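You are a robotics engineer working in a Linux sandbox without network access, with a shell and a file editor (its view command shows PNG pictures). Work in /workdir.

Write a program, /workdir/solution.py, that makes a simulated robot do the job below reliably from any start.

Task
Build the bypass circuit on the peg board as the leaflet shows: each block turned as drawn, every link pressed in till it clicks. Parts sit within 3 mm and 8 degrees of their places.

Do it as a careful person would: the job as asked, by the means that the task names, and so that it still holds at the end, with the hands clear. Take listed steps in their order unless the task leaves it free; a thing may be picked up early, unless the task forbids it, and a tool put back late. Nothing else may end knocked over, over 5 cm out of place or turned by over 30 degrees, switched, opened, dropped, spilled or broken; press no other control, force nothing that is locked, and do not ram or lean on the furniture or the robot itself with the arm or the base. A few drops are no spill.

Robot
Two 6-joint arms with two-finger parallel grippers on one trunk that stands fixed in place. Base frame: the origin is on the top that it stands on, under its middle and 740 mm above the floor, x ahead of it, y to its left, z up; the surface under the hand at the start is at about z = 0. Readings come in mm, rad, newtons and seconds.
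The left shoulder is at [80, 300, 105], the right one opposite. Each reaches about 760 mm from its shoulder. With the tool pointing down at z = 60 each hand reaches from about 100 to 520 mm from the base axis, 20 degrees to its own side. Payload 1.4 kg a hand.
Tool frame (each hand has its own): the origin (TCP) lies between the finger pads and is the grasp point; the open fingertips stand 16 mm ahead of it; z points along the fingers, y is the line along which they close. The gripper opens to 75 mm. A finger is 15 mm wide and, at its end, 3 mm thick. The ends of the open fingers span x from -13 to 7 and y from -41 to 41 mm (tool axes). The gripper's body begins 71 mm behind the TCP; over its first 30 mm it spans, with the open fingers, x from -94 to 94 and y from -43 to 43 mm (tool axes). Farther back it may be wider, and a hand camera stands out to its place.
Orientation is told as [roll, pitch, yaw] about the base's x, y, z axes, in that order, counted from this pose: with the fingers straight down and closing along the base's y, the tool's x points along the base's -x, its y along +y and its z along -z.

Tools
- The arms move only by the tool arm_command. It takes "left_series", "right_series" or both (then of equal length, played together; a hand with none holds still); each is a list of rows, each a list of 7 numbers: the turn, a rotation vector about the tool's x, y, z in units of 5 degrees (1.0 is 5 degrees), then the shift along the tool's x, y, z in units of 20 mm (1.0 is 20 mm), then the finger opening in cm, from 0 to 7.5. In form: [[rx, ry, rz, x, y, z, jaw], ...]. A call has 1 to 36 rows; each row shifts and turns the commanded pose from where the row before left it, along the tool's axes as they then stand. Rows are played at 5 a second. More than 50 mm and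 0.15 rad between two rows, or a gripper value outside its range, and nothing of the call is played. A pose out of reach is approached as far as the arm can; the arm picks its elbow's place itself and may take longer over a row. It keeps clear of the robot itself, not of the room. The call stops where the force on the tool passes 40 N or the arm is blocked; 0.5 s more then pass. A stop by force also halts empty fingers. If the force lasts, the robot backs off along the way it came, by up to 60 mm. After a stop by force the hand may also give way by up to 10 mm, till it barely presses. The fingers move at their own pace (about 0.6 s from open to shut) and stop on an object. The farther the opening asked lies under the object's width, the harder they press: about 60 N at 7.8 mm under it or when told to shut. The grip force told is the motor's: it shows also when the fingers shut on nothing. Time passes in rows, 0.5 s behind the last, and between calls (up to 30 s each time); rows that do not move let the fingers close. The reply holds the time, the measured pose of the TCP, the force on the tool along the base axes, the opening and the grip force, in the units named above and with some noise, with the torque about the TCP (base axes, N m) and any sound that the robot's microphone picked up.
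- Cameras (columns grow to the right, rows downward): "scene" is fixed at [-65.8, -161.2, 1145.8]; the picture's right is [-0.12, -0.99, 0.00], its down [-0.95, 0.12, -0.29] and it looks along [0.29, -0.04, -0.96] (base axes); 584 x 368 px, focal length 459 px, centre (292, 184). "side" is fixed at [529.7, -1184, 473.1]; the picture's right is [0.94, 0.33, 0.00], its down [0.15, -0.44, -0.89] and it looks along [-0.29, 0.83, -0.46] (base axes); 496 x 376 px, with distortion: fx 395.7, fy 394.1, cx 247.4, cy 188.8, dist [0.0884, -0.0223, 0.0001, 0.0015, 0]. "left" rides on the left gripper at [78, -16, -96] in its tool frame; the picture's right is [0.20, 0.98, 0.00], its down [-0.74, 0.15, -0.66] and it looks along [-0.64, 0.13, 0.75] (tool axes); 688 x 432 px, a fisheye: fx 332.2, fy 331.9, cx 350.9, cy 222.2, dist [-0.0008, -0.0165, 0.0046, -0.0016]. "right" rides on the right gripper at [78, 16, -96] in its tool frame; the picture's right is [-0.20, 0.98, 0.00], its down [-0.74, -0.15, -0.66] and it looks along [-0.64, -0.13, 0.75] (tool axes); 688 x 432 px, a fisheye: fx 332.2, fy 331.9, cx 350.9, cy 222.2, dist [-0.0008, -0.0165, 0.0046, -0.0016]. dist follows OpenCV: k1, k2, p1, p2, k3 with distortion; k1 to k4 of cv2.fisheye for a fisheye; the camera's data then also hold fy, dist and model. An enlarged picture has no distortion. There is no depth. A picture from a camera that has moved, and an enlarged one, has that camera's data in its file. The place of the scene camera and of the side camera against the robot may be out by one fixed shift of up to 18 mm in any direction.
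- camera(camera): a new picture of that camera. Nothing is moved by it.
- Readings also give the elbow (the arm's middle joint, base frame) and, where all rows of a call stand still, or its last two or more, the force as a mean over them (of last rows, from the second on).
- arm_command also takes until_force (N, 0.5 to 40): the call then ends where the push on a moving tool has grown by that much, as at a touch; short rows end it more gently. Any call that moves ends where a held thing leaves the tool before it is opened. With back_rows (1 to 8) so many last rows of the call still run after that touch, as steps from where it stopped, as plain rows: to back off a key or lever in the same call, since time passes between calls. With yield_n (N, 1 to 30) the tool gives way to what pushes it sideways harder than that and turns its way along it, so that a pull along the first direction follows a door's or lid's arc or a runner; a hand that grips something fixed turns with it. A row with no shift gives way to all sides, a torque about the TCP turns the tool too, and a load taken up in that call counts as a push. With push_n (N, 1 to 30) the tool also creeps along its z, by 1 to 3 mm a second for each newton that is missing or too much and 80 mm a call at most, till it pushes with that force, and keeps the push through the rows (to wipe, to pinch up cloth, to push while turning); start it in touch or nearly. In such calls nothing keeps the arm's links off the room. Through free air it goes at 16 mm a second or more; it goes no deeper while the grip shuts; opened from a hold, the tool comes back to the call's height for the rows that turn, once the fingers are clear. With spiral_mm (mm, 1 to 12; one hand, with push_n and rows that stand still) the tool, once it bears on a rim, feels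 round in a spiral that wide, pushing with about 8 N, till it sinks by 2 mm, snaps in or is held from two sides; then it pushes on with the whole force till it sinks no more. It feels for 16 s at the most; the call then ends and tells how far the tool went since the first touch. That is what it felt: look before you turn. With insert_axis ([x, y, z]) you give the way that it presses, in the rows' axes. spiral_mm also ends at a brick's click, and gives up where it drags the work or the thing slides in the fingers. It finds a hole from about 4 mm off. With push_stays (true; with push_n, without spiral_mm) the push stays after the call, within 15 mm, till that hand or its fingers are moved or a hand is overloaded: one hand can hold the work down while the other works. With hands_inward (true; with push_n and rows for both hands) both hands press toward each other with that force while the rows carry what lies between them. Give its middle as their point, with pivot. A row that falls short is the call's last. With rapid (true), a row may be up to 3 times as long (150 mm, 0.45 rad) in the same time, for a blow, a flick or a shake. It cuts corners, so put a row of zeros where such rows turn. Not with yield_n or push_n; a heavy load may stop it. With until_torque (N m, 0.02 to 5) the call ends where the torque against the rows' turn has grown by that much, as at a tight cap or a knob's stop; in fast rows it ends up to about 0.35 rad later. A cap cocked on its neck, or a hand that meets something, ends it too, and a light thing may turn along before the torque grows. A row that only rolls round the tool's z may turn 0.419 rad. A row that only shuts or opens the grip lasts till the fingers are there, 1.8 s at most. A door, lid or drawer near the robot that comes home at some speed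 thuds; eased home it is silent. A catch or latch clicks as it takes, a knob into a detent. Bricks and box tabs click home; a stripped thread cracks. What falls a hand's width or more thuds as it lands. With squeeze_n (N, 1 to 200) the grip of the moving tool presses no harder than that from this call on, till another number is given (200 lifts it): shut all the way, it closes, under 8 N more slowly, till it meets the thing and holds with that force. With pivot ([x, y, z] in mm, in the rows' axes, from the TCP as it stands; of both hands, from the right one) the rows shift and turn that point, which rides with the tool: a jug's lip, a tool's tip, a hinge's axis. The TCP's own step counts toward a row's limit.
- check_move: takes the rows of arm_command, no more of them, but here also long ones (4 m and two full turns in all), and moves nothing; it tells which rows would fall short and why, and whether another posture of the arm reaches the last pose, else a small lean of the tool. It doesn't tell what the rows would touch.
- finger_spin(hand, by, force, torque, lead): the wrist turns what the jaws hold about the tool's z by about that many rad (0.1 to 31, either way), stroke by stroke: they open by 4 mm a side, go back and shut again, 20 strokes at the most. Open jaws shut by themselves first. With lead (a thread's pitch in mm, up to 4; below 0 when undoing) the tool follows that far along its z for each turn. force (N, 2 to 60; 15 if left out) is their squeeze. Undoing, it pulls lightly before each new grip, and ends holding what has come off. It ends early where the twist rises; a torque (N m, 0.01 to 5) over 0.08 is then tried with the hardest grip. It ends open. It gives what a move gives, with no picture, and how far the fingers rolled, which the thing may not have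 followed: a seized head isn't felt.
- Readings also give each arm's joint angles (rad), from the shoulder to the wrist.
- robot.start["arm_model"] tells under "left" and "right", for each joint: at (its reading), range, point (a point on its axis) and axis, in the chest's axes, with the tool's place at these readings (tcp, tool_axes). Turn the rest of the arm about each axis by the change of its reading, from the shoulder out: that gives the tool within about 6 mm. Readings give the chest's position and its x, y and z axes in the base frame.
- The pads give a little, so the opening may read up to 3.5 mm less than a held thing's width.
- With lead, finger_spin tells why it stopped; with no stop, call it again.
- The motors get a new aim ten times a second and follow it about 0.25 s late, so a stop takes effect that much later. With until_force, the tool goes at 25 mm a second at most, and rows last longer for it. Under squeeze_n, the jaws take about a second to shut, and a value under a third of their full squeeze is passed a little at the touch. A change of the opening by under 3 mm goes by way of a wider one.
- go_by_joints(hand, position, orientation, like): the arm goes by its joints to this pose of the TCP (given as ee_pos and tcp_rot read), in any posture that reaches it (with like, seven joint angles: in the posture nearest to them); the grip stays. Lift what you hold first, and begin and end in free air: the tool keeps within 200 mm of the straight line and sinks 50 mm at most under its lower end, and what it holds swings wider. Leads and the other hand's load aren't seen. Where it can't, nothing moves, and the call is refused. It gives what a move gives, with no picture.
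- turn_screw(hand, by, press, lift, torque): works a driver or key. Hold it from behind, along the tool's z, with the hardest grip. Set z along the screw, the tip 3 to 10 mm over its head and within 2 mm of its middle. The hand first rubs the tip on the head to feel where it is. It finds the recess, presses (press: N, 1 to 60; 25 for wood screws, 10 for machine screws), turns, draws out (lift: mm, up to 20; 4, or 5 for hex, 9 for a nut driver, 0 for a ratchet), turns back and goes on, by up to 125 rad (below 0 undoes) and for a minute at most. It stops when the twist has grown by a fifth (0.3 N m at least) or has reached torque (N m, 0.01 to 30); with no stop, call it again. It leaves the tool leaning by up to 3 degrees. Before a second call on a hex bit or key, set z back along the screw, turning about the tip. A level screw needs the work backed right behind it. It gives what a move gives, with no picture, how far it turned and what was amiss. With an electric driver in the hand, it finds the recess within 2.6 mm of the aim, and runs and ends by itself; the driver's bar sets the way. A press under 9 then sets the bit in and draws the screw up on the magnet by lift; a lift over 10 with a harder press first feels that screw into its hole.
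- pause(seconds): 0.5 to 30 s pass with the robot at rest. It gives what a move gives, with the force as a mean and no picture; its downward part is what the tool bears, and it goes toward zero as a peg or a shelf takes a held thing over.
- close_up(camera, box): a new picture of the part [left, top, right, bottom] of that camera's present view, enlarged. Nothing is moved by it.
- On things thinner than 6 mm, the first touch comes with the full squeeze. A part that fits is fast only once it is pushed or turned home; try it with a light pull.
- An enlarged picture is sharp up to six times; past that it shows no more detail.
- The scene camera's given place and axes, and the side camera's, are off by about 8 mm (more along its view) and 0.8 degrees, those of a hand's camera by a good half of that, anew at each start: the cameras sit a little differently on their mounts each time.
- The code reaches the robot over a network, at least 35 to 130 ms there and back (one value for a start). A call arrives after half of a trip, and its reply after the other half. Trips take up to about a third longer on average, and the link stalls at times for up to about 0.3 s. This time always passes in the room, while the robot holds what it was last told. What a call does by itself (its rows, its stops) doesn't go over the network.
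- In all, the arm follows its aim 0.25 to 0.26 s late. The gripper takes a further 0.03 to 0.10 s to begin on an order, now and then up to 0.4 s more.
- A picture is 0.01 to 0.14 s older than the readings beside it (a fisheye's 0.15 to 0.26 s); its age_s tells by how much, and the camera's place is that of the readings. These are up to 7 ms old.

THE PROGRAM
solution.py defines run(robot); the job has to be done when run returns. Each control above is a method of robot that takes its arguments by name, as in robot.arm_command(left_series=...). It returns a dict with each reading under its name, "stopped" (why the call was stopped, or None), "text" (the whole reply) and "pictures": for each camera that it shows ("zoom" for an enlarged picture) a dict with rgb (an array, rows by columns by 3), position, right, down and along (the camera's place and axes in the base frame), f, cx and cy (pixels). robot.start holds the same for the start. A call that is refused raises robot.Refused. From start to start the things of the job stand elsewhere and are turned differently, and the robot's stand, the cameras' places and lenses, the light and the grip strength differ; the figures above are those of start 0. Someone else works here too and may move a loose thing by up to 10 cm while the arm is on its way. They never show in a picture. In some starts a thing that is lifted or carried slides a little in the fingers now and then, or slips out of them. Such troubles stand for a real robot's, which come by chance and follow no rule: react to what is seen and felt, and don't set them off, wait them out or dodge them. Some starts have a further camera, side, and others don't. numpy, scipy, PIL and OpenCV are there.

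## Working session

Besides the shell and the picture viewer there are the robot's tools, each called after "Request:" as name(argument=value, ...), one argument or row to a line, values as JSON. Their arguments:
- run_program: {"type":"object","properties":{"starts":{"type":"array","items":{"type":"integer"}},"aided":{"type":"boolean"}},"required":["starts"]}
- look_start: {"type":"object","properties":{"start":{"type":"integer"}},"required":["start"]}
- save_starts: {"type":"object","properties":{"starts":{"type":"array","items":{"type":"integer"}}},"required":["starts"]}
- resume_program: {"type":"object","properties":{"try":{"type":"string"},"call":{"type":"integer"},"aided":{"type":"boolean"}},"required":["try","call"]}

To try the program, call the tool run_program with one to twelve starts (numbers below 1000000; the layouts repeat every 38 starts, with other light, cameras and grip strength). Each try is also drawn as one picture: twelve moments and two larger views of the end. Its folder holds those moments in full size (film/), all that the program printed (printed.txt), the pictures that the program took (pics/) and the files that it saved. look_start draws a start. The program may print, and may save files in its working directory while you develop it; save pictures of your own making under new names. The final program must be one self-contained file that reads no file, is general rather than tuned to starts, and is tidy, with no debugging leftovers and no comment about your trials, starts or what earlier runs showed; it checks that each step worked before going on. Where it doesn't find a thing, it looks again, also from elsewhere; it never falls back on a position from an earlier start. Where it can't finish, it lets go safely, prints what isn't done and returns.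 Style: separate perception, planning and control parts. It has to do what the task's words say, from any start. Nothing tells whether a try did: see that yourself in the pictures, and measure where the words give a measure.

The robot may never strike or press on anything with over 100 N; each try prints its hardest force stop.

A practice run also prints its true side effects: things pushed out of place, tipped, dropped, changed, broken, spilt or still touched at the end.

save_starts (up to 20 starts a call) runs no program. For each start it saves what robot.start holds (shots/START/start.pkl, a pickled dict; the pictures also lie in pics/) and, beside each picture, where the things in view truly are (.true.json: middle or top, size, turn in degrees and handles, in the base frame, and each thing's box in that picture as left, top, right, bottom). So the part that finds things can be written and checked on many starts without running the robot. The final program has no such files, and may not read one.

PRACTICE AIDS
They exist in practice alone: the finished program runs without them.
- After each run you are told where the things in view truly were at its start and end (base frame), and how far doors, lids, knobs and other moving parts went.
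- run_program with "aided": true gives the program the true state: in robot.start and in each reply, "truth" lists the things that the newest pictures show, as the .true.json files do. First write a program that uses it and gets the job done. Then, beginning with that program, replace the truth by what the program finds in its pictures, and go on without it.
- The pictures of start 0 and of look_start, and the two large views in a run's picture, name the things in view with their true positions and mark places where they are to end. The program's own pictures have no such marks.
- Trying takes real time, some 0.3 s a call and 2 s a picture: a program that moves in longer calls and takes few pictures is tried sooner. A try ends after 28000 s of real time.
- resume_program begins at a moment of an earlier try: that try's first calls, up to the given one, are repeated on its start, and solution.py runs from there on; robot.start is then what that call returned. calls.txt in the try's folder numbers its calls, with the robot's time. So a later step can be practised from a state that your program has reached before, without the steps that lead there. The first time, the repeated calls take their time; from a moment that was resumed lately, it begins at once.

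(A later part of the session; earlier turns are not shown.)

```bash
cd /workdir; cat src/15_arm.py src/40_room.py
```

```text
# ======================================================================
# The arms' kinematics and calibration
# ======================================================================

SIDES = {"left": 1, "right": -1}
DOWN = np.diag([-1.0, 1.0, -1.0])
SHOULDER_OFFSET, UPPER_ARM, FOREARM, WRIST_LINK = 20.0, 264.0, (245.0, 60.0), 74.0
LIMBS, ELBOW_KINK = np.array([UPPER_ARM, math.hypot(*FOREARM)]), math.atan2(FOREARM[1], FOREARM[0])
TCP_FROM_WRIST = np.array([-44.0, 0.0, -166.3])
HAND_MIDDLE = np.array([-39.0, 0.0, -86.0])
BACKLASH = np.array([0.11, 0.06, 0.02, 0.04, 0.10, 0.08]) * DEG


def arm_base(side):
    return np.array([60.0, 300.0 * side, 105.0])


def joint_limits(side):
    """Of the turn, shoulder, elbow, wrist pitch, wrist swing and roll."""
    turn_range = (-3.0, 2.55) if side > 0 else (-2.55, 3.0)
    return np.array([turn_range, (-1.53, 2.05), (0.5, 3.05), (-1.535, 1.535), (-1.535, 1.535), (-2.055, 2.055)]).T


def joint_frames(side, joints):
    """The frames behind each joint and, last, the tool's."""
    steps = [pose(rot_z(joints[0]), arm_base(side)),
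             pose(rot_y(joints[1]), (SHOULDER_OFFSET, 0, 0)),
             pose(rot_y(joints[2] - np.pi / 2), (0, 0, UPPER_ARM)),
             pose(rot_y(joints[3] - np.pi / 2), (FOREARM[0], 0, FOREARM[1])),
             pose(rot_x(joints[4]), (0, 0, -WRIST_LINK)),
             pose(rot_z(joints[5])),
             pose(DOWN, TCP_FROM_WRIST)]
    return list(itertools.accumulate(steps, np.matmul))


def forward(side, joints):
    return joint_frames(side, joints)[-1]


def to_cylinder(joints):
    """The turn, the wrist's reach and height from the shoulder, and the hand's pitch, swing and roll."""
    slopes = np.array([joints[1], joints[1] + joints[2] - ELBOW_KINK])
    return np.array([joints[0], LIMBS @ np.sin(slopes), LIMBS @ np.cos(slopes), joints[1:4].sum() - np.pi, *joints[4:]])


def from_cylinder(heading, ahead, up, pitch, swing, roll):
    """The joint angles for these coordinates, or None if the wrist is too far."""
    cosine = (ahead ** 2 + up ** 2 - LIMBS @ LIMBS) / (2 * LIMBS.prod())
    if abs(cosine) > 1:
        return None
    bend = math.acos(cosine)
    shoulder = math.atan2(ahead, up) - math.atan2(LIMBS[1] * math.sin(bend), LIMBS[0] + LIMBS[1] * cosine)
    elbow = bend + ELBOW_KINK
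    return np.array([heading, shoulder, elbow, wrap(pitch + np.pi - shoulder - elbow), swing, roll])


def solve_joints(side, tool):
    """The joint angles for a pose of the tool, or None if it is too far."""
    hand = tool[:3, :3] @ DOWN
    wrist = tool[:3, 3] - hand @ TCP_FROM_WRIST - arm_base(side)
    heading = math.atan2(wrist[1], wrist[0])
    local = rot_z(-heading) @ hand
    pitch = math.atan2(local[0, 2], local[2, 2])
    return from_cylinder(heading, math.hypot(*wrist[:2]) - SHOULDER_OFFSET + WRIST_LINK * math.sin(pitch),
                         wrist[2] + WRIST_LINK * math.cos(pitch), pitch,
                         math.atan2(-local[1, 2], math.hypot(*local[1, :2])), math.atan2(*local[1, :2]))


def nominal_mount(side):
    """The hand camera's pose in the tool's frame, as designed."""
    along = unit(np.array([-0.643, 0.133 * side, 0.754]))
    right = unit(np.cross([0, 0, -1], along))
    return pose(np.stack([right, np.cross(along, right), along], 1), (78.2, -16.2 * side, -96.4))


MOUNTS = {side: nominal_mount(side) for side in SIDES.values()}


def sag_levers(side, joints):
    """The lever of the hand's weight about the shoulder, the elbow, the wrist's pitch and its swing."""
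    frames = joint_frames(side, joints)
    middle = apply(frames[-1], HAND_MIDDLE)
    axes = [(frames[index][:3, 3], frames[index][:3, axis]) for index, axis in ((1, 1), (2, 1), (3, 1), (4, 0))]
    return np.array([(middle[0] - point[0]) * axis[1] - (middle[1] - point[1]) * axis[0] for point, axis in axes])


class Calibration:
    """A Kalman filter for the board's place and for all that makes the hands and their cameras miss their readings."""
    BOARD, STAND, SAG = slice(0, 3), slice(3, 6), slice(6, 10)
    OFFSETS, MOUNT = {1: slice(10, 16), -1: slice(22, 28)}, {1: slice(16, 22), -1: slice(28, 34)}

    def __init__(self):
        self.state = np.zeros(34)
        self.state[self.SAG] = np.array([0.1, 0.15, 0.6, 0.7]) * DEG      # for each 100 mm of lever
        arm = [*np.array([1.0, 1.0, 1.5, 2.0, 2.0, 2.0]) * DEG, *spread(0.35, 0.35, 3.5, 3.5)]
        self.covariance = np.diag(np.square([30, 30, 3 * DEG, 0.8 * DEG, 0.8 * DEG, 3.0,
                                             *np.array([0.06, 0.15, 0.3, 0.4]) * DEG, *arm, *arm]))

    def board(self, state=None):
        return flat_pose(*(self.state if state is None else state)[self.BOARD])

    def offsets(self, side):
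        return self.state[self.OFFSETS[side]]

    def mount(self, side, state=None):
        return MOUNTS[side] @ twist_pose((self.state if state is None else state)[self.MOUNT[side]])

    def tool(self, side, joints, state=None):
        """The tool's pose over the table at these joint readings."""
        state = self.state if state is None else state
        roll, pitch, height = state[self.STAND]
        joints = joints + state[self.OFFSETS[side]]
        joints[1:5] += state[self.SAG] * sag_levers(side, joints) / 100
        return pose(rot_x(roll) @ rot_y(pitch), (0, 0, height)) @ forward(side, joints)

    def camera(self, side, joints, state=None):
        return self.tool(side, joints, state) @ self.mount(side, state)

    def reading(self, side, joints):
        """The tool's pose as the motors tell it where a faultless arm would have these joint angles."""
        near = joints - self.offsets(side)
        return forward(side, joints) @ inverse(self.tool(side, near)) @ forward(side, near)

    def _jacobian(self, function):
        value = function(self.state)
        nudges = 1e-4 * np.eye(len(self.state))
        return value, np.stack([(function(self.state + nudge) - value) / 1e-4 for nudge in nudges], 1)

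    def _update(self, mismatch, noise):
        """Drive mismatch(state) toward zero, unless it is far beyond belief."""
        value, jacobian = self._jacobian(mismatch)
        weight = np.linalg.inv(jacobian @ self.covariance @ jacobian.T + noise)
        if value @ weight @ value > 50:
            return False
        gain = self.covariance @ jacobian.T @ weight
        self.state = self.state - gain @ value
        self.covariance = self.covariance - gain @ jacobian @ self.covariance
        return True

    def see_fingers(self, side, seen, covariance):
        """`seen` is the tool's pose in its own camera."""
        return self._update(lambda state: pose_twist(self.mount(side, state) @ seen),
                            covariance + np.diag(spread(0.1, 0.1, 0.2, 0.2) ** 2))

    def see_board(self, side, joints, seen, covariance):
        def mismatch(state):
            return pose_twist(inverse(self.board(state)) @ self.camera(side, joints, state) @ seen)
        return self._update(mismatch, covariance + np.diag(spread(0.2, 0.2, 0.7, 0.6) ** 2))

    def doubt(self, side, joints):
        """How far the board may seem moved to this camera: deviations of a twist in the camera's frame."""
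        camera = inverse(self.board()) @ self.camera(side, joints)
        _, jacobian = self._jacobian(
            lambda state: pose_twist(inverse(self.camera(side, joints, state)) @ self.board(state) @ camera))
        return np.sqrt(np.diag(jacobian @ self.covariance @ jacobian.T))


# ======================================================================
# Planning: room for the arms, and paths
# ======================================================================

ARM_PIECES = [  # the index of the joint frame that carries the piece, and the piece
    (0, coarse_box((-36, -36, -105), (36, 36, 0))),
    (1, coarse_box((-36, -42, -36), (36, 42, 306))),
    (2, coarse_box((-42, -45, -42), (80, 45, 92))),
    (2, coarse_box((60, -38, 26), (278, 38, 94))),
    (3, coarse_box((-45, -42, -108), (52, 42, 34))),
    (5, coarse_box((-34, -34, -70), (34, 34, 34))),
    (6, coarse_box((-96, -44, -101), (9, 44, -62))),
]
CAMERA_CASE = box((-12, -12, -22), (12, 12, 2), spacing=8.0)
CAMERA_STALK = coarse_box((0, -24, -125), (80, 24, -100))
KEEP_OUT = np.array([(84, -22, -128, 65), (-36, 0, -68, 119), (-23, 0, 19, 103)])   # spheres that bar the upper arm
HAND_SPHERES = np.array([(79, -8, -133, 63), (-12, 35, -26, 66), (-41, -7, -105, 114), (-6, -31, -13, 60)])
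TRUNK_RODS = np.array([(55, 220, 44, 0, 160, 0, 0), (0, 0, 0, 0, 0, 41, 14), (0, 0, 90, -210, 0, 490, -16)])
FINGER_BODIES = {side: [Solid(piece.corners, spacing=3.0 + 5 * index) for index, piece in enumerate(pieces)]
                 + [box((-95, min(side, 26 * side), -71), (7, max(side, 26 * side), -42), spacing=10.0)]
                 for side, pieces in FINGER_PIECES.items()}


def hand_bodies(side, tool, opening):
    bodies = [Body(piece, tool @ shift(0, finger * opening / 2, 0), margin)
              for finger, pieces in FINGER_BODIES.items() for piece, margin in zip(pieces, (0.0, 1.0, 3.0))]
    return bodies + [Body(CAMERA_CASE, tool @ MOUNTS[side], 3.0), Body(CAMERA_STALK, tool, 3.0)]


def arm_bodies(side, joints, opening):
    """All of an arm, from its foot to its fingers."""
    frames = joint_frames(side, joints)
    return [Body(piece, frames[index], 4.0) for index, piece in ARM_PIECES] + hand_bodies(side, frames[-1], opening)


def trunk_leeway(side, tool):
    """About how much nearer the robot would let a hand come to the arms' feet and the mast.

    The robot's own check is mimicked by spheres (centre, radius) on the hand and rods (start, run, radius).
    """
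    centres = apply(tool, HAND_SPHERES[:, :3] * (1, side, 1))
    centres[:, 1] = np.abs(centres[:, 1])
    offsets, runs = centres[:, None] - TRUNK_RODS[:, :3], TRUNK_RODS[:, 3:6]
    offsets -= np.clip((offsets * runs).sum(-1) / (runs * runs).sum(-1), 0, 1)[..., None] * runs
    return (np.linalg.norm(offsets, axis=-1) - HAND_SPHERES[:, 3:] - TRUNK_RODS[:, 6]).min()


@dataclass
class Posture:
    """What decides an arm's outline, apart from its joint angles."""
    side: int
    offsets: np.ndarray
    opening: float = 75.0
    load: Body = None         # a held part, in the tool's frame

    def joints_for(self, tool, spare=0.06):
        """Joint angles that put the tool there and keep off the joints' ends, or None."""
        joints = solve_joints(self.side, tool)
        return joints if joints is not None and self.allows(joints, spare) else None

    def limited(self, joints, spare=0.045):
        """The nearest joint angles that keep off the joints' ends, where the arm would stop."""
        low, high = joint_limits(self.side) + self.offsets
        return np.clip(joints, low + spare, high - spare)

    def allows(self, joints, spare):
        low, high = joint_limits(self.side)
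        if np.any(joints - self.offsets < low + spare) or np.any(joints - self.offsets > high - spare):
            return False
        _, ahead, _, pitch, _, _ = to_cylinder(joints)
        if SHOULDER_OFFSET + ahead - WRIST_LINK * math.sin(pitch) < 70 + 100 * spare:
            return False
        if ahead > 330:
            return True
        frames = joint_frames(self.side, joints - self.offsets)
        centres = apply(inverse(frames[1]) @ frames[-1], KEEP_OUT[:, :3] * (1, self.side, 1))
        centres[:, 2] -= np.clip(centres[:, 2], 0, UPPER_ARM)
        return np.all(np.linalg.norm(centres, axis=1) > KEEP_OUT[:, 3] + 50 * spare)

    def clearance(self, room, joints, enough=10.0):
        """The gap between the arm and the room, and between its fingers and its own foot and upper arm."""
        bodies = arm_bodies(self.side, joints, self.opening)
        load = [Body(self.load.solid, forward(self.side, joints) @ self.load.pose)] if self.load else []
        if to_cylinder(joints)[1] < 280:
            enough = Room(bodies[:2]).clearance(bodies[len(ARM_PIECES):-2] + load, enough)
        return room.clearance(bodies[2:] + load, enough)


def line_path(posture, start, end, step):
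    """Joint angles that take the tool straight from one pose to another, or None."""
    path = [posture.joints_for(tool, -0.1) for tool in poses_between(start, end, step, step / 200)]
    return None if any(joints is None for joints in path) else [posture.limited(joints, 0.01) for joints in path]


def sweep(posture, start, end):
    """Joint angles between two postures, with the wrist kept level as it swings round the arm's foot."""
    a, b = to_cylinder(start), to_cylinder(end)
    heading, ahead, up, pitch, swing, roll = np.abs(b - a)
    length = math.hypot(heading * (max(a[1], b[1]) + 120) + 170 * swing, ahead + 240 * pitch, up) + 45 * roll
    count = int(max(length / 28, math.hypot(heading + roll, pitch, swing) / 0.11)) + 1
    return [posture.limited(from_cylinder(*(a + (b - a) * share))) for share in np.arange(1, count + 1) / count]


def raised(joints, height, inward=0.0, upright=0.0):
    """A posture with the wrist higher, nearer by a share and the hand straighter by a share."""
    heading, ahead, up, pitch, swing, roll = to_cylinder(joints)
    up = min(up + height, 400.0)
    ahead = min(ahead + inward * (230 - ahead), math.sqrt(505 ** 2 - up ** 2))
    return from_cylinder(heading, ahead, up, pitch * (1 - upright), swing * (1 - upright), roll)


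def tucked(joints):
    """A posture with the same heading and roll in which the arm can swing past the mast."""
    return from_cylinder(joints[0], 150.0, 260.0, 0.0, 0.0, joints[5])


def joined(legs):
    """One path of several, with a short halt at each corner."""
    return [joints for leg in legs for joints in leg + leg[-1:]][:-1]


def find_path(posture, room, start, end, wanted=12.0):
    """A free way between two postures, as low as may be, or None."""
    ends = [(to_cylinder(joints), posture.clearance(room, joints, wanted)) for joints in (start, end)]

    def is_free(joints):
        need = min(wanted, *(gap - 1.5 + 0.12 * np.abs((to_cylinder(joints) - place) * [300, 1, 1, 200, 200, 60]).max()
                             for place, gap in ends))
        return posture.allows(joints, -0.1) and posture.clearance(room, joints, need) >= need

    def free_leg(first, last, guesses):
        detours = [[]] + [[raised(joints, height, inward, inward) for joints in (first, last)]
                          for inward in (0.0, 0.4, 1.0) for height in (12, 25, 45, 80, 130)]
        detours += [[raised(joints, *random.random(3) * [180, 1, 1]) + random.normal(0, [0.25, 0, 0, 0, 0, 0.6])
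                     for joints in (first, last)] for _ in range(guesses)]
        paths = (joined(sweep(posture, a, b) for a, b in zip([first, *stops], [*stops, last])) for stops in detours)
        return next((path for path in paths if all(map(is_free, path[::5] + path))), None)

    random = np.random.default_rng(0)
    for guesses, stops in itertools.product((0, 60), ([], [tucked(start), tucked(end)])):
        legs = [free_leg(a, b, guesses) for a, b in zip([start, *stops], [*stops, end])]
        if all(legs):
            return joined(legs)
    return None


def viewpoints(posture, room, target, distances, clearance):
    """Postures (cost, joint angles) in which the hand's camera has the target in front of the fingers."""
    found = []
    for distance, tilt, heading in itertools.product(distances, (0, -18, 18, 34), np.arange(16) * np.pi / 8):
        axes = rot_z(heading) @ rot_y(-tilt * DEG) @ DOWN
        sight = axes @ unit(np.array([-0.45, 0.1 * posture.side, 0.89]))
        eye = target - distance * sight
        joints = posture.joints_for(pose(axes, eye - axes @ MOUNTS[posture.side][:3, 3]), 0.12)
        if (joints is not None and trunk_leeway(posture.side, forward(posture.side, joints)) > 15
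                and posture.clearance(room, joints, clearance) >= clearance
                and not hidden((target - 40 * sight)[None], eye, room.bodies)[0]):
            found.append((distance / 60 + abs(tilt) / 25, joints))
    return found
```

```bash
cd /workdir; cat src/68_handler.py src/70_job.py
```

```text
# ======================================================================
# Control: picking, passing on and seating
# ======================================================================

WRIST_GIVE = 0.2          # mm for each newton, which the readings don't show
ENTERED = 4.5             # a part that is less high above its place is on its peg or in its holes


class Handler(Scout):
    """The moves of the hands on the parts."""

    def pick(self, arm, plan):
        """Take a part from the hover posture above it."""
        part, target = plan.part, plan.part.pose @ plan.grasp.entry
        arm.jaw = plan.grasp.span + 2 * plan.care.gap
        arm.approach(target, target[:3, 2], (24, 12, 5, 1.5, 0))
        arm.grip(part, plan.grasp)
        self.layout.loose.remove(part)
        arm.line(backed(target, HOVER), 8.0)

    def set_down(self, arm, place):
        part = arm.part
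        self.see_load(arm, arm.picture())
        target = place @ arm.grasp.pose
        for height in (20, 10, 4, -1.0):
            if arm.advance(target, DOWNWARD, height):
                break
        part.pose, part.doubt, part.misses = place, TOUCHED_DOUBT, []
        self.layout.loose.append(part)
        arm.release(8.0)
        arm.line(lifted(target, HOVER), 8.0)

    def let_go(self, arm):
        """Lower the held part onto whatever is under it, and leave it there."""
        with contextlib.suppress(Trouble):
            if arm.tool[2, 2] > -0.85:
                self.travel(arm, raised(arm.joints, 130, 0.4, 1.0))
            height = apply(arm.load[0].pose, arm.part.kind.bounds.corners)[:, 2].min()
            arm.line(lifted(arm.tool, -height), 4.0, force=TOUCH)
        self.lose(replace(arm.part, pose=arm.load[0].pose))
        arm.release(8.0)
        arm.line(backed(arm.tool, HOVER), 8.0)

    def hand_over(self, giver, delivery):
        """Pass the held part to the other hand, in which it is upright when that points down."""
        taker, part, taken = self.arms[-giver.side], giver.part, delivery.taken
        self.travel(giver, giver.posture.joints_for(delivery.target @ giver.grasp.pose, -0.1))
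        self.see_load(giver, giver.picture())
        place = giver.load[0].pose
        taker.jaw = taken.width + 2 * MEETING_GAP
        self.travel(taker, taker.posture.joints_for(backed(place @ taken.pose, MEETING_RUN), -0.1), 32.0)
        fingers = [body for arm in (giver, taker) for body in gripper_blockers(arm.tool, arm.opening, 0.5)]
        offered = fit_offered(*taker.two_views(giver.load[0], taker.picture()), fingers, part.kind, place)
        target = offered @ taken.pose @ shift(0, 0, 3.5 * (giver.deliveries > 1))
        taker.approach(target, target[:3, 2], (25, 12, 5, 1.5, 0))
        taker.grip(replace(part, pose=offered), taken)
        taker.part.pose = shift(*place[:2, 3], 0)
        giver.release(MEETING_GAP)
        giver.line(backed(giver.tool, MEETING_RUN), 8.0)

    def sight(self, arm, in_board, amendment):
        """Come down over the slot; gives the tool's pose that seats the held part."""
        target = planned = self.layout.board @ in_board @ arm.grasp.pose @ amendment
        for _ in range(3):
            arm.approach(target, DOWNWARD, (26, 19))
            picture = arm.picture()
            self.see_load(arm, picture)
            board = self.see_board(arm, picture)
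            former = target
            target = (self.layout.board if board is None else board) @ in_board @ arm.grasp.pose @ amendment
            if pose_gap(planned, target)[1] > 10 * DEG:
                raise Trouble(f"the {arm.part.kind.name} swung in the {arm.name} hand")
            distance, angle = pose_gap(former, target)
            if distance < 4 and angle < 4 * DEG:
                break
            arm.line(lifted(target, 32), 6.0)
        return target

    @staticmethod
    def line_up(arm, target):
        """Creep down till the held part is just above its peg or its holes, and again if it isn't true to them."""
        for run_up in ((), (23.0, 19.0), (23.0, 19.0)):
            if run_up:
                arm.line(lifted(target, 29), 6.0)
            for aim in (*run_up, 16.0, 13.5, 11.8, 10.5, 9.5):
                touched = arm.advance(target, DOWNWARD, aim)
                height, miss = arm.load_error(target)
                if touched or height < (12.5 if miss < 0.7 else 9.5):
                    break
            if miss < (1.2 if arm.part.kind.is_link else 1.7):
                return

    def press(self, arm, target):
        """Press the held part down step by step, but not once it slides aside or stands firm.

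        Gives None when it is home, which a link tells by a click, or else the height at which it got stuck.
        """
        clicks, is_link = self.rig.clicks, arm.part.kind.is_link
        arm.line(lifted(target, 3.0), 1.4, force=TOUCH)
        for steps in itertools.count():
            reading, miss = arm.load_error(target)
            height = reading + WRIST_GIVE * max(0.0, arm.push)
            if self.rig.clicks > clicks or (not is_link and reading < 1.0):
                return None
            has_entered = height < ENTERED
            most_miss, most_push, most_steps = (3.0, 26.0, 7) if has_entered else (1.8 if is_link else 3.0, 14.5, 4)
            if miss > most_miss or arm.push > most_push or steps >= most_steps:
                return None if has_entered and not is_link else height
            arm.line(lifted(arm.tool, -3.0) if has_entered else lifted(target, reading - 3.0), 1.6, force=28.0)

    def seat(self, arm, slot, in_board):
        """Put the held part into its slot, a link at last also a little to either end; tells whether it went in."""
        amendment = np.eye(4)
        for lengthwise in np.array([0.0, 0.0, 2.0, -2.0]) * slot.kind.is_link:
            target = self.sight(arm, in_board @ shift(lengthwise, 0, 0), amendment)
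            self.line_up(arm, target)
            height = self.press(arm, target)
            if height is None:
                self.layout.filled.append(slot)
                arm.release(6.5)
            elif slot.kind.is_link:
                amendment = amendment @ depth_amendment(arm.tool, arm.camera, height - PIN_LENGTH)
            arm.line(lifted(target, HOVER), 7.0)
            if height is None or height < ENTERED:
                return height is None
        return False

    def steady(self):
        """After a trouble, see what the hands hold and back them off; gives the parts that fell, where they were."""
        fallen = []
        for arm in sorted(self.arms.values(), key=lambda arm: arm.part is not None):
            arm.set_jaw(arm.jaw)
            if arm.part and arm.opening < 2:
                fallen.append(replace(arm.part, pose=arm.load[0].pose))
                arm.part = None
            if arm.part:
                arm.grasp = replace(arm.grasp, width=arm.opening)
            elif arm.jaw == 0:
                arm.release(6.0)
            if arm.posture.clearance(self.room(arm), arm.joints, 5.0) < 5:
                with contextlib.suppress(Trouble):
                    arm.line(backed(arm.tool, 28), 7.0)
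        return fallen


# ======================================================================
# Control: the job
# ======================================================================

MOST_ATTEMPTS = 10        # on one part
MOST_SETBACKS = 25        # between two seated parts
MOST_BUMPS = 5            # in the whole job
MOST_SECONDS = 6000


class Job(Handler):
    """Fetches the parts one by one and seats them, step by step as the leaflet has it."""

    def open_slots(self):
        """The open slots of the first step that has any."""
        slots = [slot for slot in SLOTS if slot not in self.layout.filled]
        return [slot for slot in slots if slot.step == slots[0].step]

    def planner(self, part, slots, care):
        return Planner(self.layout, part, slots, {side: arm.joints for side, arm in self.arms.items()}, care)

    def choose(self, parts, sides=(1, -1)):
        """The best plan for one of the parts and one of the hands, or None."""
        def cost(plan):
            return plan.cost + plan.part.attempts + max(0.0, 130 - plan.part.score) / 10

        for care, direct_only in itertools.product(CARES, (True, False)):
            planners = (self.planner(part, self.open_slots(), care) for part in parts)
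            plans = filter(None, (planner.plan(sides, direct_only) for planner in planners))
            if plan := min(plans if direct_only else itertools.islice(plans, 2), key=cost, default=None):
                return plan
        return None

    def candidates(self):
        """The loose parts that lie in the way of the open slots, or else those that belong into them."""
        slots, parts = self.open_slots(), [part for part in self.layout.loose if part.attempts < MOST_ATTEMPTS]
        room = Room([Body(slot.kind.berth, self.layout.board @ slot.pose) for slot in slots])
        in_the_way = [part for part in parts if room.clearance([part.body], 0.0) < 0]
        return sorted(in_the_way or [part for part in parts if any(slot.kind is part.kind for slot in slots)],
                      key=lambda part: (part.attempts, -part.score))

    def look_closely(self, plan, keeps_hand):
        """Go to the hover posture of a plan and see the part from there; gives a fresh plan for it."""
        arm, part = self.arms[plan.side], plan.part
        self.park(self.arms[-arm.side])
        arm.jaw = looking_width(plan.grasp)
        self.travel(arm, plan.hover)
        picture = arm.picture()
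        if self.layout.is_on_board(part):
            self.see_board(arm, picture)
        is_seen = part in self.see_parts(arm, picture, part.centre, 100)
        is_hidden = self.layout.share_shown(part, (picture, arm.camera), self.screens(arm)) < 0.8
        is_known = part in self.layout.loose and part.doubt <= HAND_DOUBT
        if not is_seen and not (is_hidden and is_known):
            self.lose(part)
            raise Trouble(f"the {part.kind.name} isn't where it was")
        fresh = (keeps_hand and self.choose([part], [arm.side])) or self.choose([part])
        if fresh is None:
            raise Trouble(f"no grasp was found on the {part.kind.name}")
        return fresh

    def fetch(self, parts):
        """Pick up one of the parts, after a close look at it."""
        if (plan := self.choose(parts)) is None:
            parts[0].attempts += 4
            parts[0].misses.clear()
            self.chores.append(functools.partial(self.inspect, parts[0].centre, parts[0].kind))
            raise Trouble(f"there is no way to take the {parts[0].kind.name}")
        plan.part.attempts += 1
        try:
            for looks_left in (2, 1, 0):
                arm, plan = self.arms[plan.side], self.look_closely(plan, looks_left < 2)
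                distance, angle = pose_gap(arm.tool, forward(plan.side, plan.hover))
                is_in_place = distance < 15 and angle < 10 * DEG
                if plan.side == arm.side and (is_in_place or not looks_left):
                    if not is_in_place:
                        self.travel(arm, plan.hover)
                    return self.pick(arm, plan)
            raise Trouble(f"neither hand is sure of the {plan.part.kind.name}")
        except Trouble:
            plan.part.misses.append(plan.part.pose @ plan.grasp.entry)
            plan.part.doubt = max(plan.part.doubt, TOUCHED_DOUBT)
            raise

    def deliver(self, arm):
        """Bring the held part into a slot, onto the table or into the other hand; after two failures, put it down."""
        part, other = arm.part, self.arms[-arm.side]
        arm.deliveries += 1
        if arm.deliveries > 4:
            self.let_go(arm)
            return
        self.park(other)
        self.see_load(arm, arm.picture())
        hopeful = arm.deliveries <= 2
        planners = (self.planner(part, self.open_slots() * hopeful, care) for care in CARES[:3])
        delivery = next(filter(None, (planner.delivery(arm.side, arm.grasp, hopeful) for planner in planners)), None)
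        if delivery is None:
            raise Trouble(f"there is no place for the {part.kind.name} as it is held")
        if delivery.taken:
            self.hand_over(arm, delivery)
            other.deliveries = 0 if part.kind.is_link else 2   # a block's print has to be seen on the table first
            return
        self.travel(arm, arm.posture.joints_for(lifted(delivery.target @ arm.grasp.pose, HOVER), -0.1))
        if delivery.slot is None:
            self.set_down(arm, delivery.target)
        elif self.seat(arm, delivery.slot, inverse(self.layout.board) @ delivery.target):
            arm.set_jaw(75)
            self.check([delivery.slot], [(arm, arm.picture())])
        else:
            arm.deliveries = 2
            self.chores.extend([self.check_all, functools.partial(self.inspect, delivery.target[:3, 3])])
            raise Trouble(f"the {delivery.slot} didn't go in")

    def check(self, slots, pictures=()):
        """Make sure that these slots hold their parts; one that doesn't is open again."""
        for slot in self.misfits(slots, pictures) if slots else ():
            print(f"The {slot} doesn't sit right.")
            self.layout.filled.remove(slot)
            self.lose(Part(slot.kind, self.layout.board @ slot.pose, score=200.0))

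    def check_all(self):
        self.check(self.layout.uncovered())

    def next_action(self, search):
        """What to do next, or None if there is nothing left to do or to try."""
        for arm in self.arms.values():
            if arm.part:
                return functools.partial(self.deliver, arm)
        if self.chores:
            return self.chores.popleft()
        if not self.open_slots():
            return None
        if parts := self.candidates():
            return functools.partial(self.fetch, parts)
        for part in self.layout.loose:
            part.attempts = max(0, part.attempts - 1)
        return next(search, None)

    def build(self):
        most_filled, setbacks, search = -1, 0, None
        while setbacks < MOST_SETBACKS and self.rig.bumps < MOST_BUMPS and self.rig.reply["clock"] < MOST_SECONDS:
            if len(self.layout.filled) > most_filled:
                most_filled, setbacks = len(self.layout.filled), 0
                search = self.search({slot.kind for slot in self.open_slots()})
                if most_filled in (sum(not slot.kind.is_link for slot in SLOTS), len(SLOTS)):
                    self.chores.append(self.check_all)
            if (action := self.next_action(search)) is None:
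                return
            try:
                action()
                setbacks += 0.1
            except Trouble as trouble:
                print(f"Trouble: {trouble}.")
                setbacks += 1
                for part in self.steady():
                    self.lose(part)

    def finish(self):
        """Leave the hands empty and clear, and tell how far the job got."""
        for arm in self.arms.values():
            with contextlib.suppress(Trouble):
                if arm.part:
                    self.let_go(arm)
                self.park(arm)
        undone = [str(slot) for slot in SLOTS if slot not in self.layout.filled]
        print("Not done: " + "; ".join(undone) + "." if undone else "The circuit is built.")


def run(robot):
    job = Job(Rig(robot))
    try:
        job.set_up()
        job.build()
    except Trouble as trouble:
        print(f"Giving up: {trouble}.")
    finally:
        job.finish()
```

```bash
cd /workdir; cat src/60_control.py src/65_scout.py
```

```text
# ======================================================================
# Control: the arms and their cameras
# ======================================================================

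TOUCH = 10.0
ROW_UNITS = np.array([5 * DEG] * 3 + [20] * 3)


class Trouble(Exception):
    """A step didn't work out."""


class Arm:
    """One arm: where it truly is, what it holds, and the calls that move it."""

    def __init__(self, rig, name):
        self.rig, self.name, self.side = rig, name, SIDES[name]
        self.jaw = self.opening = 75.0
        self.push = 0.0           # the upward force on the tool
        self.part = self.grasp = None
        self.deliveries = 0       # how often it has set out with the held part
        self.play = np.zeros(6)
        self.motor_joints = None

    def read(self, reply):
        told = pose(Rotation.from_euler("xyz", reply[self.name + "_tcp_rot"]).as_matrix() @ DOWN,
                    reply[self.name + "_ee_pos"])
        joints = solve_joints(self.side, told)
        if joints is None:
            angles = np.array(reply[self.name + "_joint angles"])[[0, 1, 3, 4, 5, 6]] - [0, 0, 0, 0, np.pi / 2, 0]
            joints = angles * [-self.side, 1, 1, 1, self.side, self.side]
        if self.motor_joints is not None:
            self.play = np.clip(self.play - (joints - self.motor_joints), -BACKLASH, BACKLASH)
        self.motor_joints = joints
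        self.opening, self.push = reply[self.name + "_grip_width"], reply[self.name + "_ft_force"][2]

    @property
    def link_joints(self):
        return self.motor_joints + self.play

    @property
    def tool(self):
        return self.rig.calibration.tool(self.side, self.link_joints)

    @property
    def joints(self):
        """The joint angles of a faultless arm with its tool where this one's is."""
        joints = solve_joints(self.side, self.tool)
        return self.link_joints + self.rig.calibration.offsets(self.side) if joints is None else joints

    @property
    def camera(self):
        return self.rig.calibration.camera(self.side, self.link_joints)

    @property
    def posture(self):
        load = self.part and Body(self.part.kind.bounds, inverse(self.grasp.pose))
        return Posture(self.side, self.rig.calibration.offsets(self.side), np.clip(self.jaw, self.opening, 75), load)

    @property
    def load(self):
        """The held part as a list of bodies."""
        return [Body(self.part.kind.bounds, self.tool @ inverse(self.grasp.pose), 1.5)] if self.part else []

    @property
    def bodies(self):
        return arm_bodies(self.side, self.joints, self.opening) + self.load

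    def load_error(self, target):
        """How far the held part is above where a pose of the tool would put it, and how far aside its worse end is."""
        ends = apply(inverse(self.grasp.pose), [(side * self.part.kind.size[0] / 2, 0, 0) for side in (-1, 1)])
        errors = apply(self.tool, ends) - apply(target, ends)
        return errors[:, 2].mean(), np.abs(errors[:, :2]).max()

    def holds(self, width):
        return -3.0 < self.opening - width < 2.5

    def check_hold(self):
        if self.part and not self.holds(self.grasp.width):
            raise Trouble(f"the {self.part.kind.name} slipped in the {self.name} hand")

    def _play(self, twists, **options):
        """Play rows; tells whether they were stopped."""
        rows = [[*map(float, twist / ROW_UNITS), min(self.jaw, 75.0) / 10] for twist in twists]
        return bool(self.rig.call("arm_command", **{self.name + "_series": rows}, **options)["stopped"])

    def follow(self, path, force=None):
        """Go through joint angles, one row for each.  With a force, a touch ends it; tells whether one did."""
        for first in range(0, len(path), 24):
            poses = [self.rig.calibration.reading(self.side, self.joints)]
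            for joints in path[first:first + 24]:
                poses += poses_between(poses[-1], self.rig.calibration.reading(self.side, joints), 48.0, 0.145)
            twists = [pose_twist(inverse(a) @ b) for a, b in zip(poses, poses[1:] + poses[-1:])]
            stopped = any(self._play(twists[row:row + 36], **({"until_force": force} if force else {}))
                          for row in range(0, len(twists), 36))
            self.check_hold()
            if stopped and not force:
                reason = self.rig.reply["stopped"]
                self.rig.bumps += "force" in reason or "blocked" in reason
                raise Trouble(f"the {self.name} arm was stopped: {reason}")
            if stopped:
                return True
        return False

    def line(self, target, step=15.0, force=None):
        path = line_path(self.posture, self.tool, target, step)
        if path is None:
            raise Trouble(f"the {self.name} hand can't reach its aim")
        return self.follow(path, force)

    def advance(self, target, way, distance):
        """Go to a distance short of a pose along a direction, but not back; tells whether it met something.

        Going back would take the joints through their slack and spoil the aim.
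        """
        left = (target[:3, 3] - self.tool[:3, 3]) @ way
        return self.line(shift(*(-min(distance, left - 0.2) * way)) @ target, 4.0, force=TOUCH)

    def approach(self, target, way, distances):
        """Near a pose along a direction in stages, each of which makes up for the last one's error."""
        touched = any(self.advance(target, way, distance) for distance in distances)
        if touched and (target[:3, 3] - self.tool[:3, 3]) @ way > 4:
            raise Trouble(f"the {self.name} hand met something on its way")

    def set_jaw(self, opening):
        self.jaw = float(opening)
        self._play(np.zeros((2, 6)))

    def grip(self, part, grasp):
        """Shut the fingers on a part.  They square it between them, and leave its other errors as they are."""
        error = pose_twist(inverse(part.pose @ grasp.entry) @ self.tool) * [0, 1, 0, 1, 0, 1]
        self.set_jaw(0)
        if not self.holds(grasp.width):
            raise Trouble(f"the {self.name} hand didn't get the {part.kind.name}")
        self.part, self.deliveries = part, 0
        self.grasp = Grasp(grasp.pose @ twist_pose(error), grasp.axis, grasp.width)

    def release(self, gap):
        self.part = self.grasp = None
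        self.set_jaw(self.opening + 2 * gap)

    def picture(self):
        self.rig.call("pause", seconds=0.5)
        return Picture(self.rig.call("camera", camera=self.name)["pictures"][self.name])

    def two_views(self, body, picture):
        """This hand's present view, and an enlargement of the stretch of it that shows a body."""
        pixels = picture.project(apply(inverse(self.camera) @ body.pose, body.solid.corners))
        half = np.clip(0.5 * np.ptp(pixels, axis=0).max() + 15, 60, 200)
        middle = np.clip((pixels.min(0) + pixels.max(0)) / 2, half, [picture.width - half, picture.height - half])
        corners = np.concatenate([middle - half, middle + half]).tolist()
        close = Picture(self.rig.call("close_up", camera=self.name, box=corners)["pictures"]["zoom"])
        return (picture, self.camera), (close, self.camera)


class Rig:
    """The robot as a whole."""

    def __init__(self, robot):
        self.robot = robot
        self.calibration = Calibration()
        self.arms = {side: Arm(self, name) for name, side in SIDES.items()}
        self.clicks = 0           # links heard going home, less those heard coming out
        self.bumps = 0            # stops on ways that were thought to be free
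        self.read(robot.start)

    def read(self, reply):
        self.reply = reply
        heard = str(reply.get("heard"))
        self.clicks += ("snap" in heard or "click" in heard) - ("pop" in heard)
        for arm in self.arms.values():
            arm.read(reply)

    def call(self, name, **arguments):
        try:
            reply = getattr(self.robot, name)(**arguments)
        except self.robot.Refused as refusal:
            raise Trouble(f"a call was refused: {refusal}") from None
        if "left_ee_pos" in reply:
            self.read(reply)
        return reply

    def scene_picture(self):
        """The scene camera's view at about a pixel to the millimetre."""
        whole = self.call("camera", camera="scene")["pictures"]["scene"]
        scale = min(4, math.ceil(whole["position"][2] / whole["f"] / 1.1))
        size = np.array(whole["rgb"].shape[1::-1]) / scale
        boxes = [[*(size * cell).tolist(), *(size * cell + size).tolist()] for cell in np.ndindex(scale, scale)]
        tiles = [self.call("close_up", camera="scene", box=corners)["pictures"]["zoom"] for corners in boxes]
        return stitched(whole, tiles, scale)


# ======================================================================
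# Control: going about and looking
# ======================================================================

class Scout:
    """Moves the arms about the table and keeps the layout up to date from their cameras."""

    def __init__(self, rig):
        self.rig, self.arms, self.calibration = rig, rig.arms, rig.calibration
        self.layout = Layout(rig.calibration)
        self.scene_camera = None
        self.chores = collections.deque()   # looks to take as soon as the hands are free

    def room(self, arm):
        loose = [part.body for part in self.layout.loose]
        return Room(self.layout.fixed_bodies() + loose + self.arms[-arm.side].bodies, BLOCK_HEIGHT)

    def travel(self, arm, goal, wanted=12.0):
        """Take an arm to a posture by a free way."""
        if goal is None:
            raise Trouble(f"the {arm.name} hand can't reach its aim")
        goal = arm.posture.limited(goal)
        room, tool = self.room(arm), forward(arm.side, goal)
        for attempt in range(3):
            distance, angle = pose_gap(arm.tool, tool)
            if attempt and distance < 8 and angle < 3 * DEG:
                return
            paths = (find_path(arm.posture, room, arm.joints, goal, gap) for gap in (wanted, wanted / 2, 2.0))
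            is_near = distance < 20 and angle < 6 * DEG
            path = sweep(arm.posture, arm.joints, goal) if is_near else next(filter(None, paths), None)
            if path is None:
                raise Trouble(f"the {arm.name} arm has no free way")
            arm.follow(path)
        if pose_gap(arm.tool, tool)[0] > 12:
            raise Trouble(f"the {arm.name} arm fell short")

    def park(self, arm, wanted=20.0):
        if np.abs(arm.joints - parked(arm.side)).max() > 0.15:
            self.travel(arm, parked(arm.side), wanted)

    def robot_bodies(self):
        return [body for arm in self.arms.values() for body in arm.bodies]

    def screens(self, arm):
        """What of the robot can hide things from this arm's camera."""
        return gripper_blockers(arm.tool, arm.opening) + arm.bodies[:2] + arm.load + self.arms[-arm.side].bodies

    def see_fingers(self, arm, picture):
        fit = fit_fingers((picture, arm.camera), arm.tool, arm.opening)
        if fit.support > 0.7:
            self.calibration.see_fingers(arm.side, inverse(arm.camera) @ fit.pose, fit.covariance)

    def see_board(self, arm, picture):
        """The board's pose as this arm has to reckon with it here, or None."""
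        doubt = self.calibration.doubt(arm.side, arm.link_joints)
        fit = self.layout.fit_board((picture, arm.camera), self.screens(arm), doubt)
        if fit.support < 0.55 or fit.count < 60:
            return None
        seen = inverse(arm.camera) @ fit.pose
        is_believed = self.calibration.see_board(arm.side, arm.link_joints, seen, fit.covariance)
        return arm.camera @ seen if is_believed else None

    def see_load(self, arm, picture):
        """Measure how the held part sits in the hand."""
        (wide, close), part, grasp = arm.two_views(arm.load[0], picture), arm.part, arm.grasp
        held = inverse(grasp.pose)
        if not grasp.is_measured:
            held = held_attitude(close, arm.tool, arm.opening, part.kind, held)
        if (held := fit_load(wide, close, arm.tool, arm.opening, part.kind, held, grasp.is_measured)) is None:
            return
        if not grasp.is_measured:
            part.pose = part.pose @ grasp.pose @ held
        arm.grasp = Grasp(inverse(held), int(np.argmax(np.abs(held[1, :3]))), grasp.width, is_measured=True)

    def see_parts(self, arm, picture, point, radius):
        view, screens = (picture, arm.camera), self.screens(arm)
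        self.layout.see_rack(view, screens)
        return self.layout.see_parts(view, screens, point, radius, HAND_DOUBT)

    def views_of(self, point, distances, clearance):
        """Arms and postures from which a point shows, the best first."""
        options = []
        for arm in self.arms.values():
            room = Room(self.layout.fixed_bodies() + arm_bodies(-arm.side, parked(-arm.side), 75), BLOCK_HEIGHT)
            options += [(cost + 0.3 * np.abs(joints - arm.joints).max(), arm, joints) for cost, joints
                        in viewpoints(replace(arm.posture, opening=75.0), room, point, distances, clearance)]
        return [option[1:] for option in sorted(options, key=lambda option: option[0])]

    def pictures_of(self, point, most, distances=(200, 260), clearance=20.0):
        """Pictures (arm, picture) of a point, each taken from another side."""
        eyes = []
        for arm, joints in self.views_of(point, distances, clearance):
            eye = self.calibration.camera(arm.side, joints)[:3, 3]
            if len(eyes) < most and all(np.linalg.norm(eye - other) > 110 for other in eyes):
                eyes.append(eye)
                self.park(self.arms[-arm.side])
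                arm.jaw = 75.0
                self.travel(arm, joints)
                yield arm, arm.picture()

    def find_board(self, scene):
        """Get a first rough place for the board, from the scene camera or else from high over the table."""
        from_hands = ((picture, arm.camera) for y in (-250.0, 0.0, 250.0)
                      for arm, picture in self.pictures_of(np.array([300.0, y, 0.0]), 1, (440,), 60.0))
        for view in itertools.chain([(scene, scene.told)], from_hands):
            for ranges in ((120, 440, 6), (180, 520, 60)):
                fit = locate(self.layout.board_members(), view, shift(320, 0, 0), ranges, spread(0.8, 2, 10, 10))
                if fit.support > 0.5:
                    self.calibration.state[:3] = *fit.pose[:2, 3], yaw_of(fit.pose)
                    return fit.pose if view[0] is scene else self.layout.board
        raise Trouble("the board was not found")

    def calibrate(self, arm):
        """Learn the arm's errors from those views of the board that tell the most about them."""
        def merit(view):
            cost, joints = view
            doubt = self.calibration.doubt(arm.side, joints) / spread(0.3, 0.3, 1.0, 1.0)
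            return np.log1p(doubt ** 2).sum() - 1.2 * cost if good else -abs(cost - 4.7)

        self.park(self.arms[-arm.side], 30.0)
        views = viewpoints(arm.posture, self.room(arm), self.layout.board[:3, 3], (210, 280, 360, 440), 45.0)
        good = 0
        for _ in range(min(8, len(views))):
            _, joints = views.pop(int(np.argmax([merit(view) for view in views])))
            with contextlib.suppress(Trouble):
                self.travel(arm, joints, 45.0)
            picture = arm.picture()
            self.see_fingers(arm, picture)
            good += self.see_board(arm, picture) is not None
            if good == 4:
                break

    def set_up(self):
        """Clear the scene camera's view, find the board, calibrate both arms on it and take in the table."""
        for arm in self.arms.values():
            self.see_fingers(arm, arm.picture())
            first, last = arm.joints, parked(arm.side)
            drawn_in = [np.array([joints[0], -0.35, 2.0, 1.45, 0.0, 0.0]) for joints in (first, last)]
            arm.follow(joined(sweep(arm.posture, a, b) for a, b in zip([first, *drawn_in], [*drawn_in, last])))
        scene, robot = self.rig.scene_picture(), self.robot_bodies()
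        from_board = inverse(self.find_board(scene)) @ scene.told
        rough = self.layout.board
        self.layout.see_fixed_things((scene, rough @ from_board), robot)
        for arm in sorted(self.arms.values(), key=lambda arm: arm.side * rough[1, 3]):
            self.calibrate(arm)
        self.scene_camera = self.layout.board @ from_board
        self.take_in(scene, robot)

    def take_in(self, scene, robot):
        self.layout.see_fixed_things((scene, self.scene_camera), robot)
        self.layout.see_parts((scene, self.scene_camera), robot, self.layout.board[:3, 3], TABLE_CORNER, SCENE_DOUBT)

    def survey(self):
        """Look at the whole table again through the scene camera."""
        for arm in self.arms.values():
            self.park(arm)
        self.take_in(self.rig.scene_picture(), self.robot_bodies())

    def inspect(self, point, kind=None):
        """Look round a point, from a second side too unless a part of this kind turns up."""
        point = np.array([*point[:2], 10.0])
        elsewhere = [part for part in self.layout.loose if np.linalg.norm(part.centre - point) > 40]
        for arm, picture in self.pictures_of(point, 2):
            if any(part.kind is kind and part not in elsewhere for part in self.see_parts(arm, picture, point, 160)):
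                return

    def lose(self, part):
        """Forget a part that isn't where it should be, and look for it round there."""
        self.layout.forget(part)
        self.chores.append(functools.partial(self.inspect, part.centre, part.kind))

    def look_further(self, cells, anchor):
        """Look at the stretch of these cells of the table where a part is likeliest to lie."""
        neighbours = np.linalg.norm(cells[:, None] - cells, axis=-1) < 70
        point = cells[np.argmax(neighbours @ np.exp(-lengths(cells - anchor[:3, 3]) / 200))] + (0, 0, 10)
        self.layout.cell_doubts[self.layout.near(point, 45)] = HAND_DOUBT
        for arm, picture in self.pictures_of(point, 1):
            self.see_parts(arm, picture, point, 200)

    def search(self, kinds):
        """The looks to take for a missing part of these kinds, from the quickest to the most thorough."""
        for_links = any(kind.is_link for kind in kinds)
        anchor = self.layout.rack if for_links and self.layout.rack is not None else self.layout.board
        for doubt, most in ((SCENE_DOUBT, 2), (SCENE_DOUBT, 14), (HAND_DOUBT, 40)):
            for hint in [hint for hint in self.layout.hints if hint.kind in kinds][:most]:
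                self.layout.hints.remove(hint)
                yield functools.partial(self.inspect, hint.centre, hint.kind)
            for _ in range(most):
                if len(cells := self.layout.unseen(doubt)):
                    yield functools.partial(self.look_further, cells, anchor)
            yield self.survey

    def misfits(self, slots, pictures=()):
        """Those of the slots whose parts are seen from two sides not to sit right."""
        middle = apply(self.layout.board, np.mean([slot.pose[:3, 3] for slot in slots], 0))
        doubts = collections.Counter()
        for arm, picture in itertools.chain(pictures, self.pictures_of(middle, 3)):
            if (board := self.see_board(arm, picture)) is not None:
                sits = {slot: self.layout.sits((picture, arm.camera), self.screens(arm), board, slot) for slot in slots}
                slots = [slot for slot in slots if not sits[slot]]
                doubts.update(slot for slot in slots if sits[slot] is not None)
            if not slots:
                break
        return [slot for slot in slots if doubts[slot] >= 2]
```

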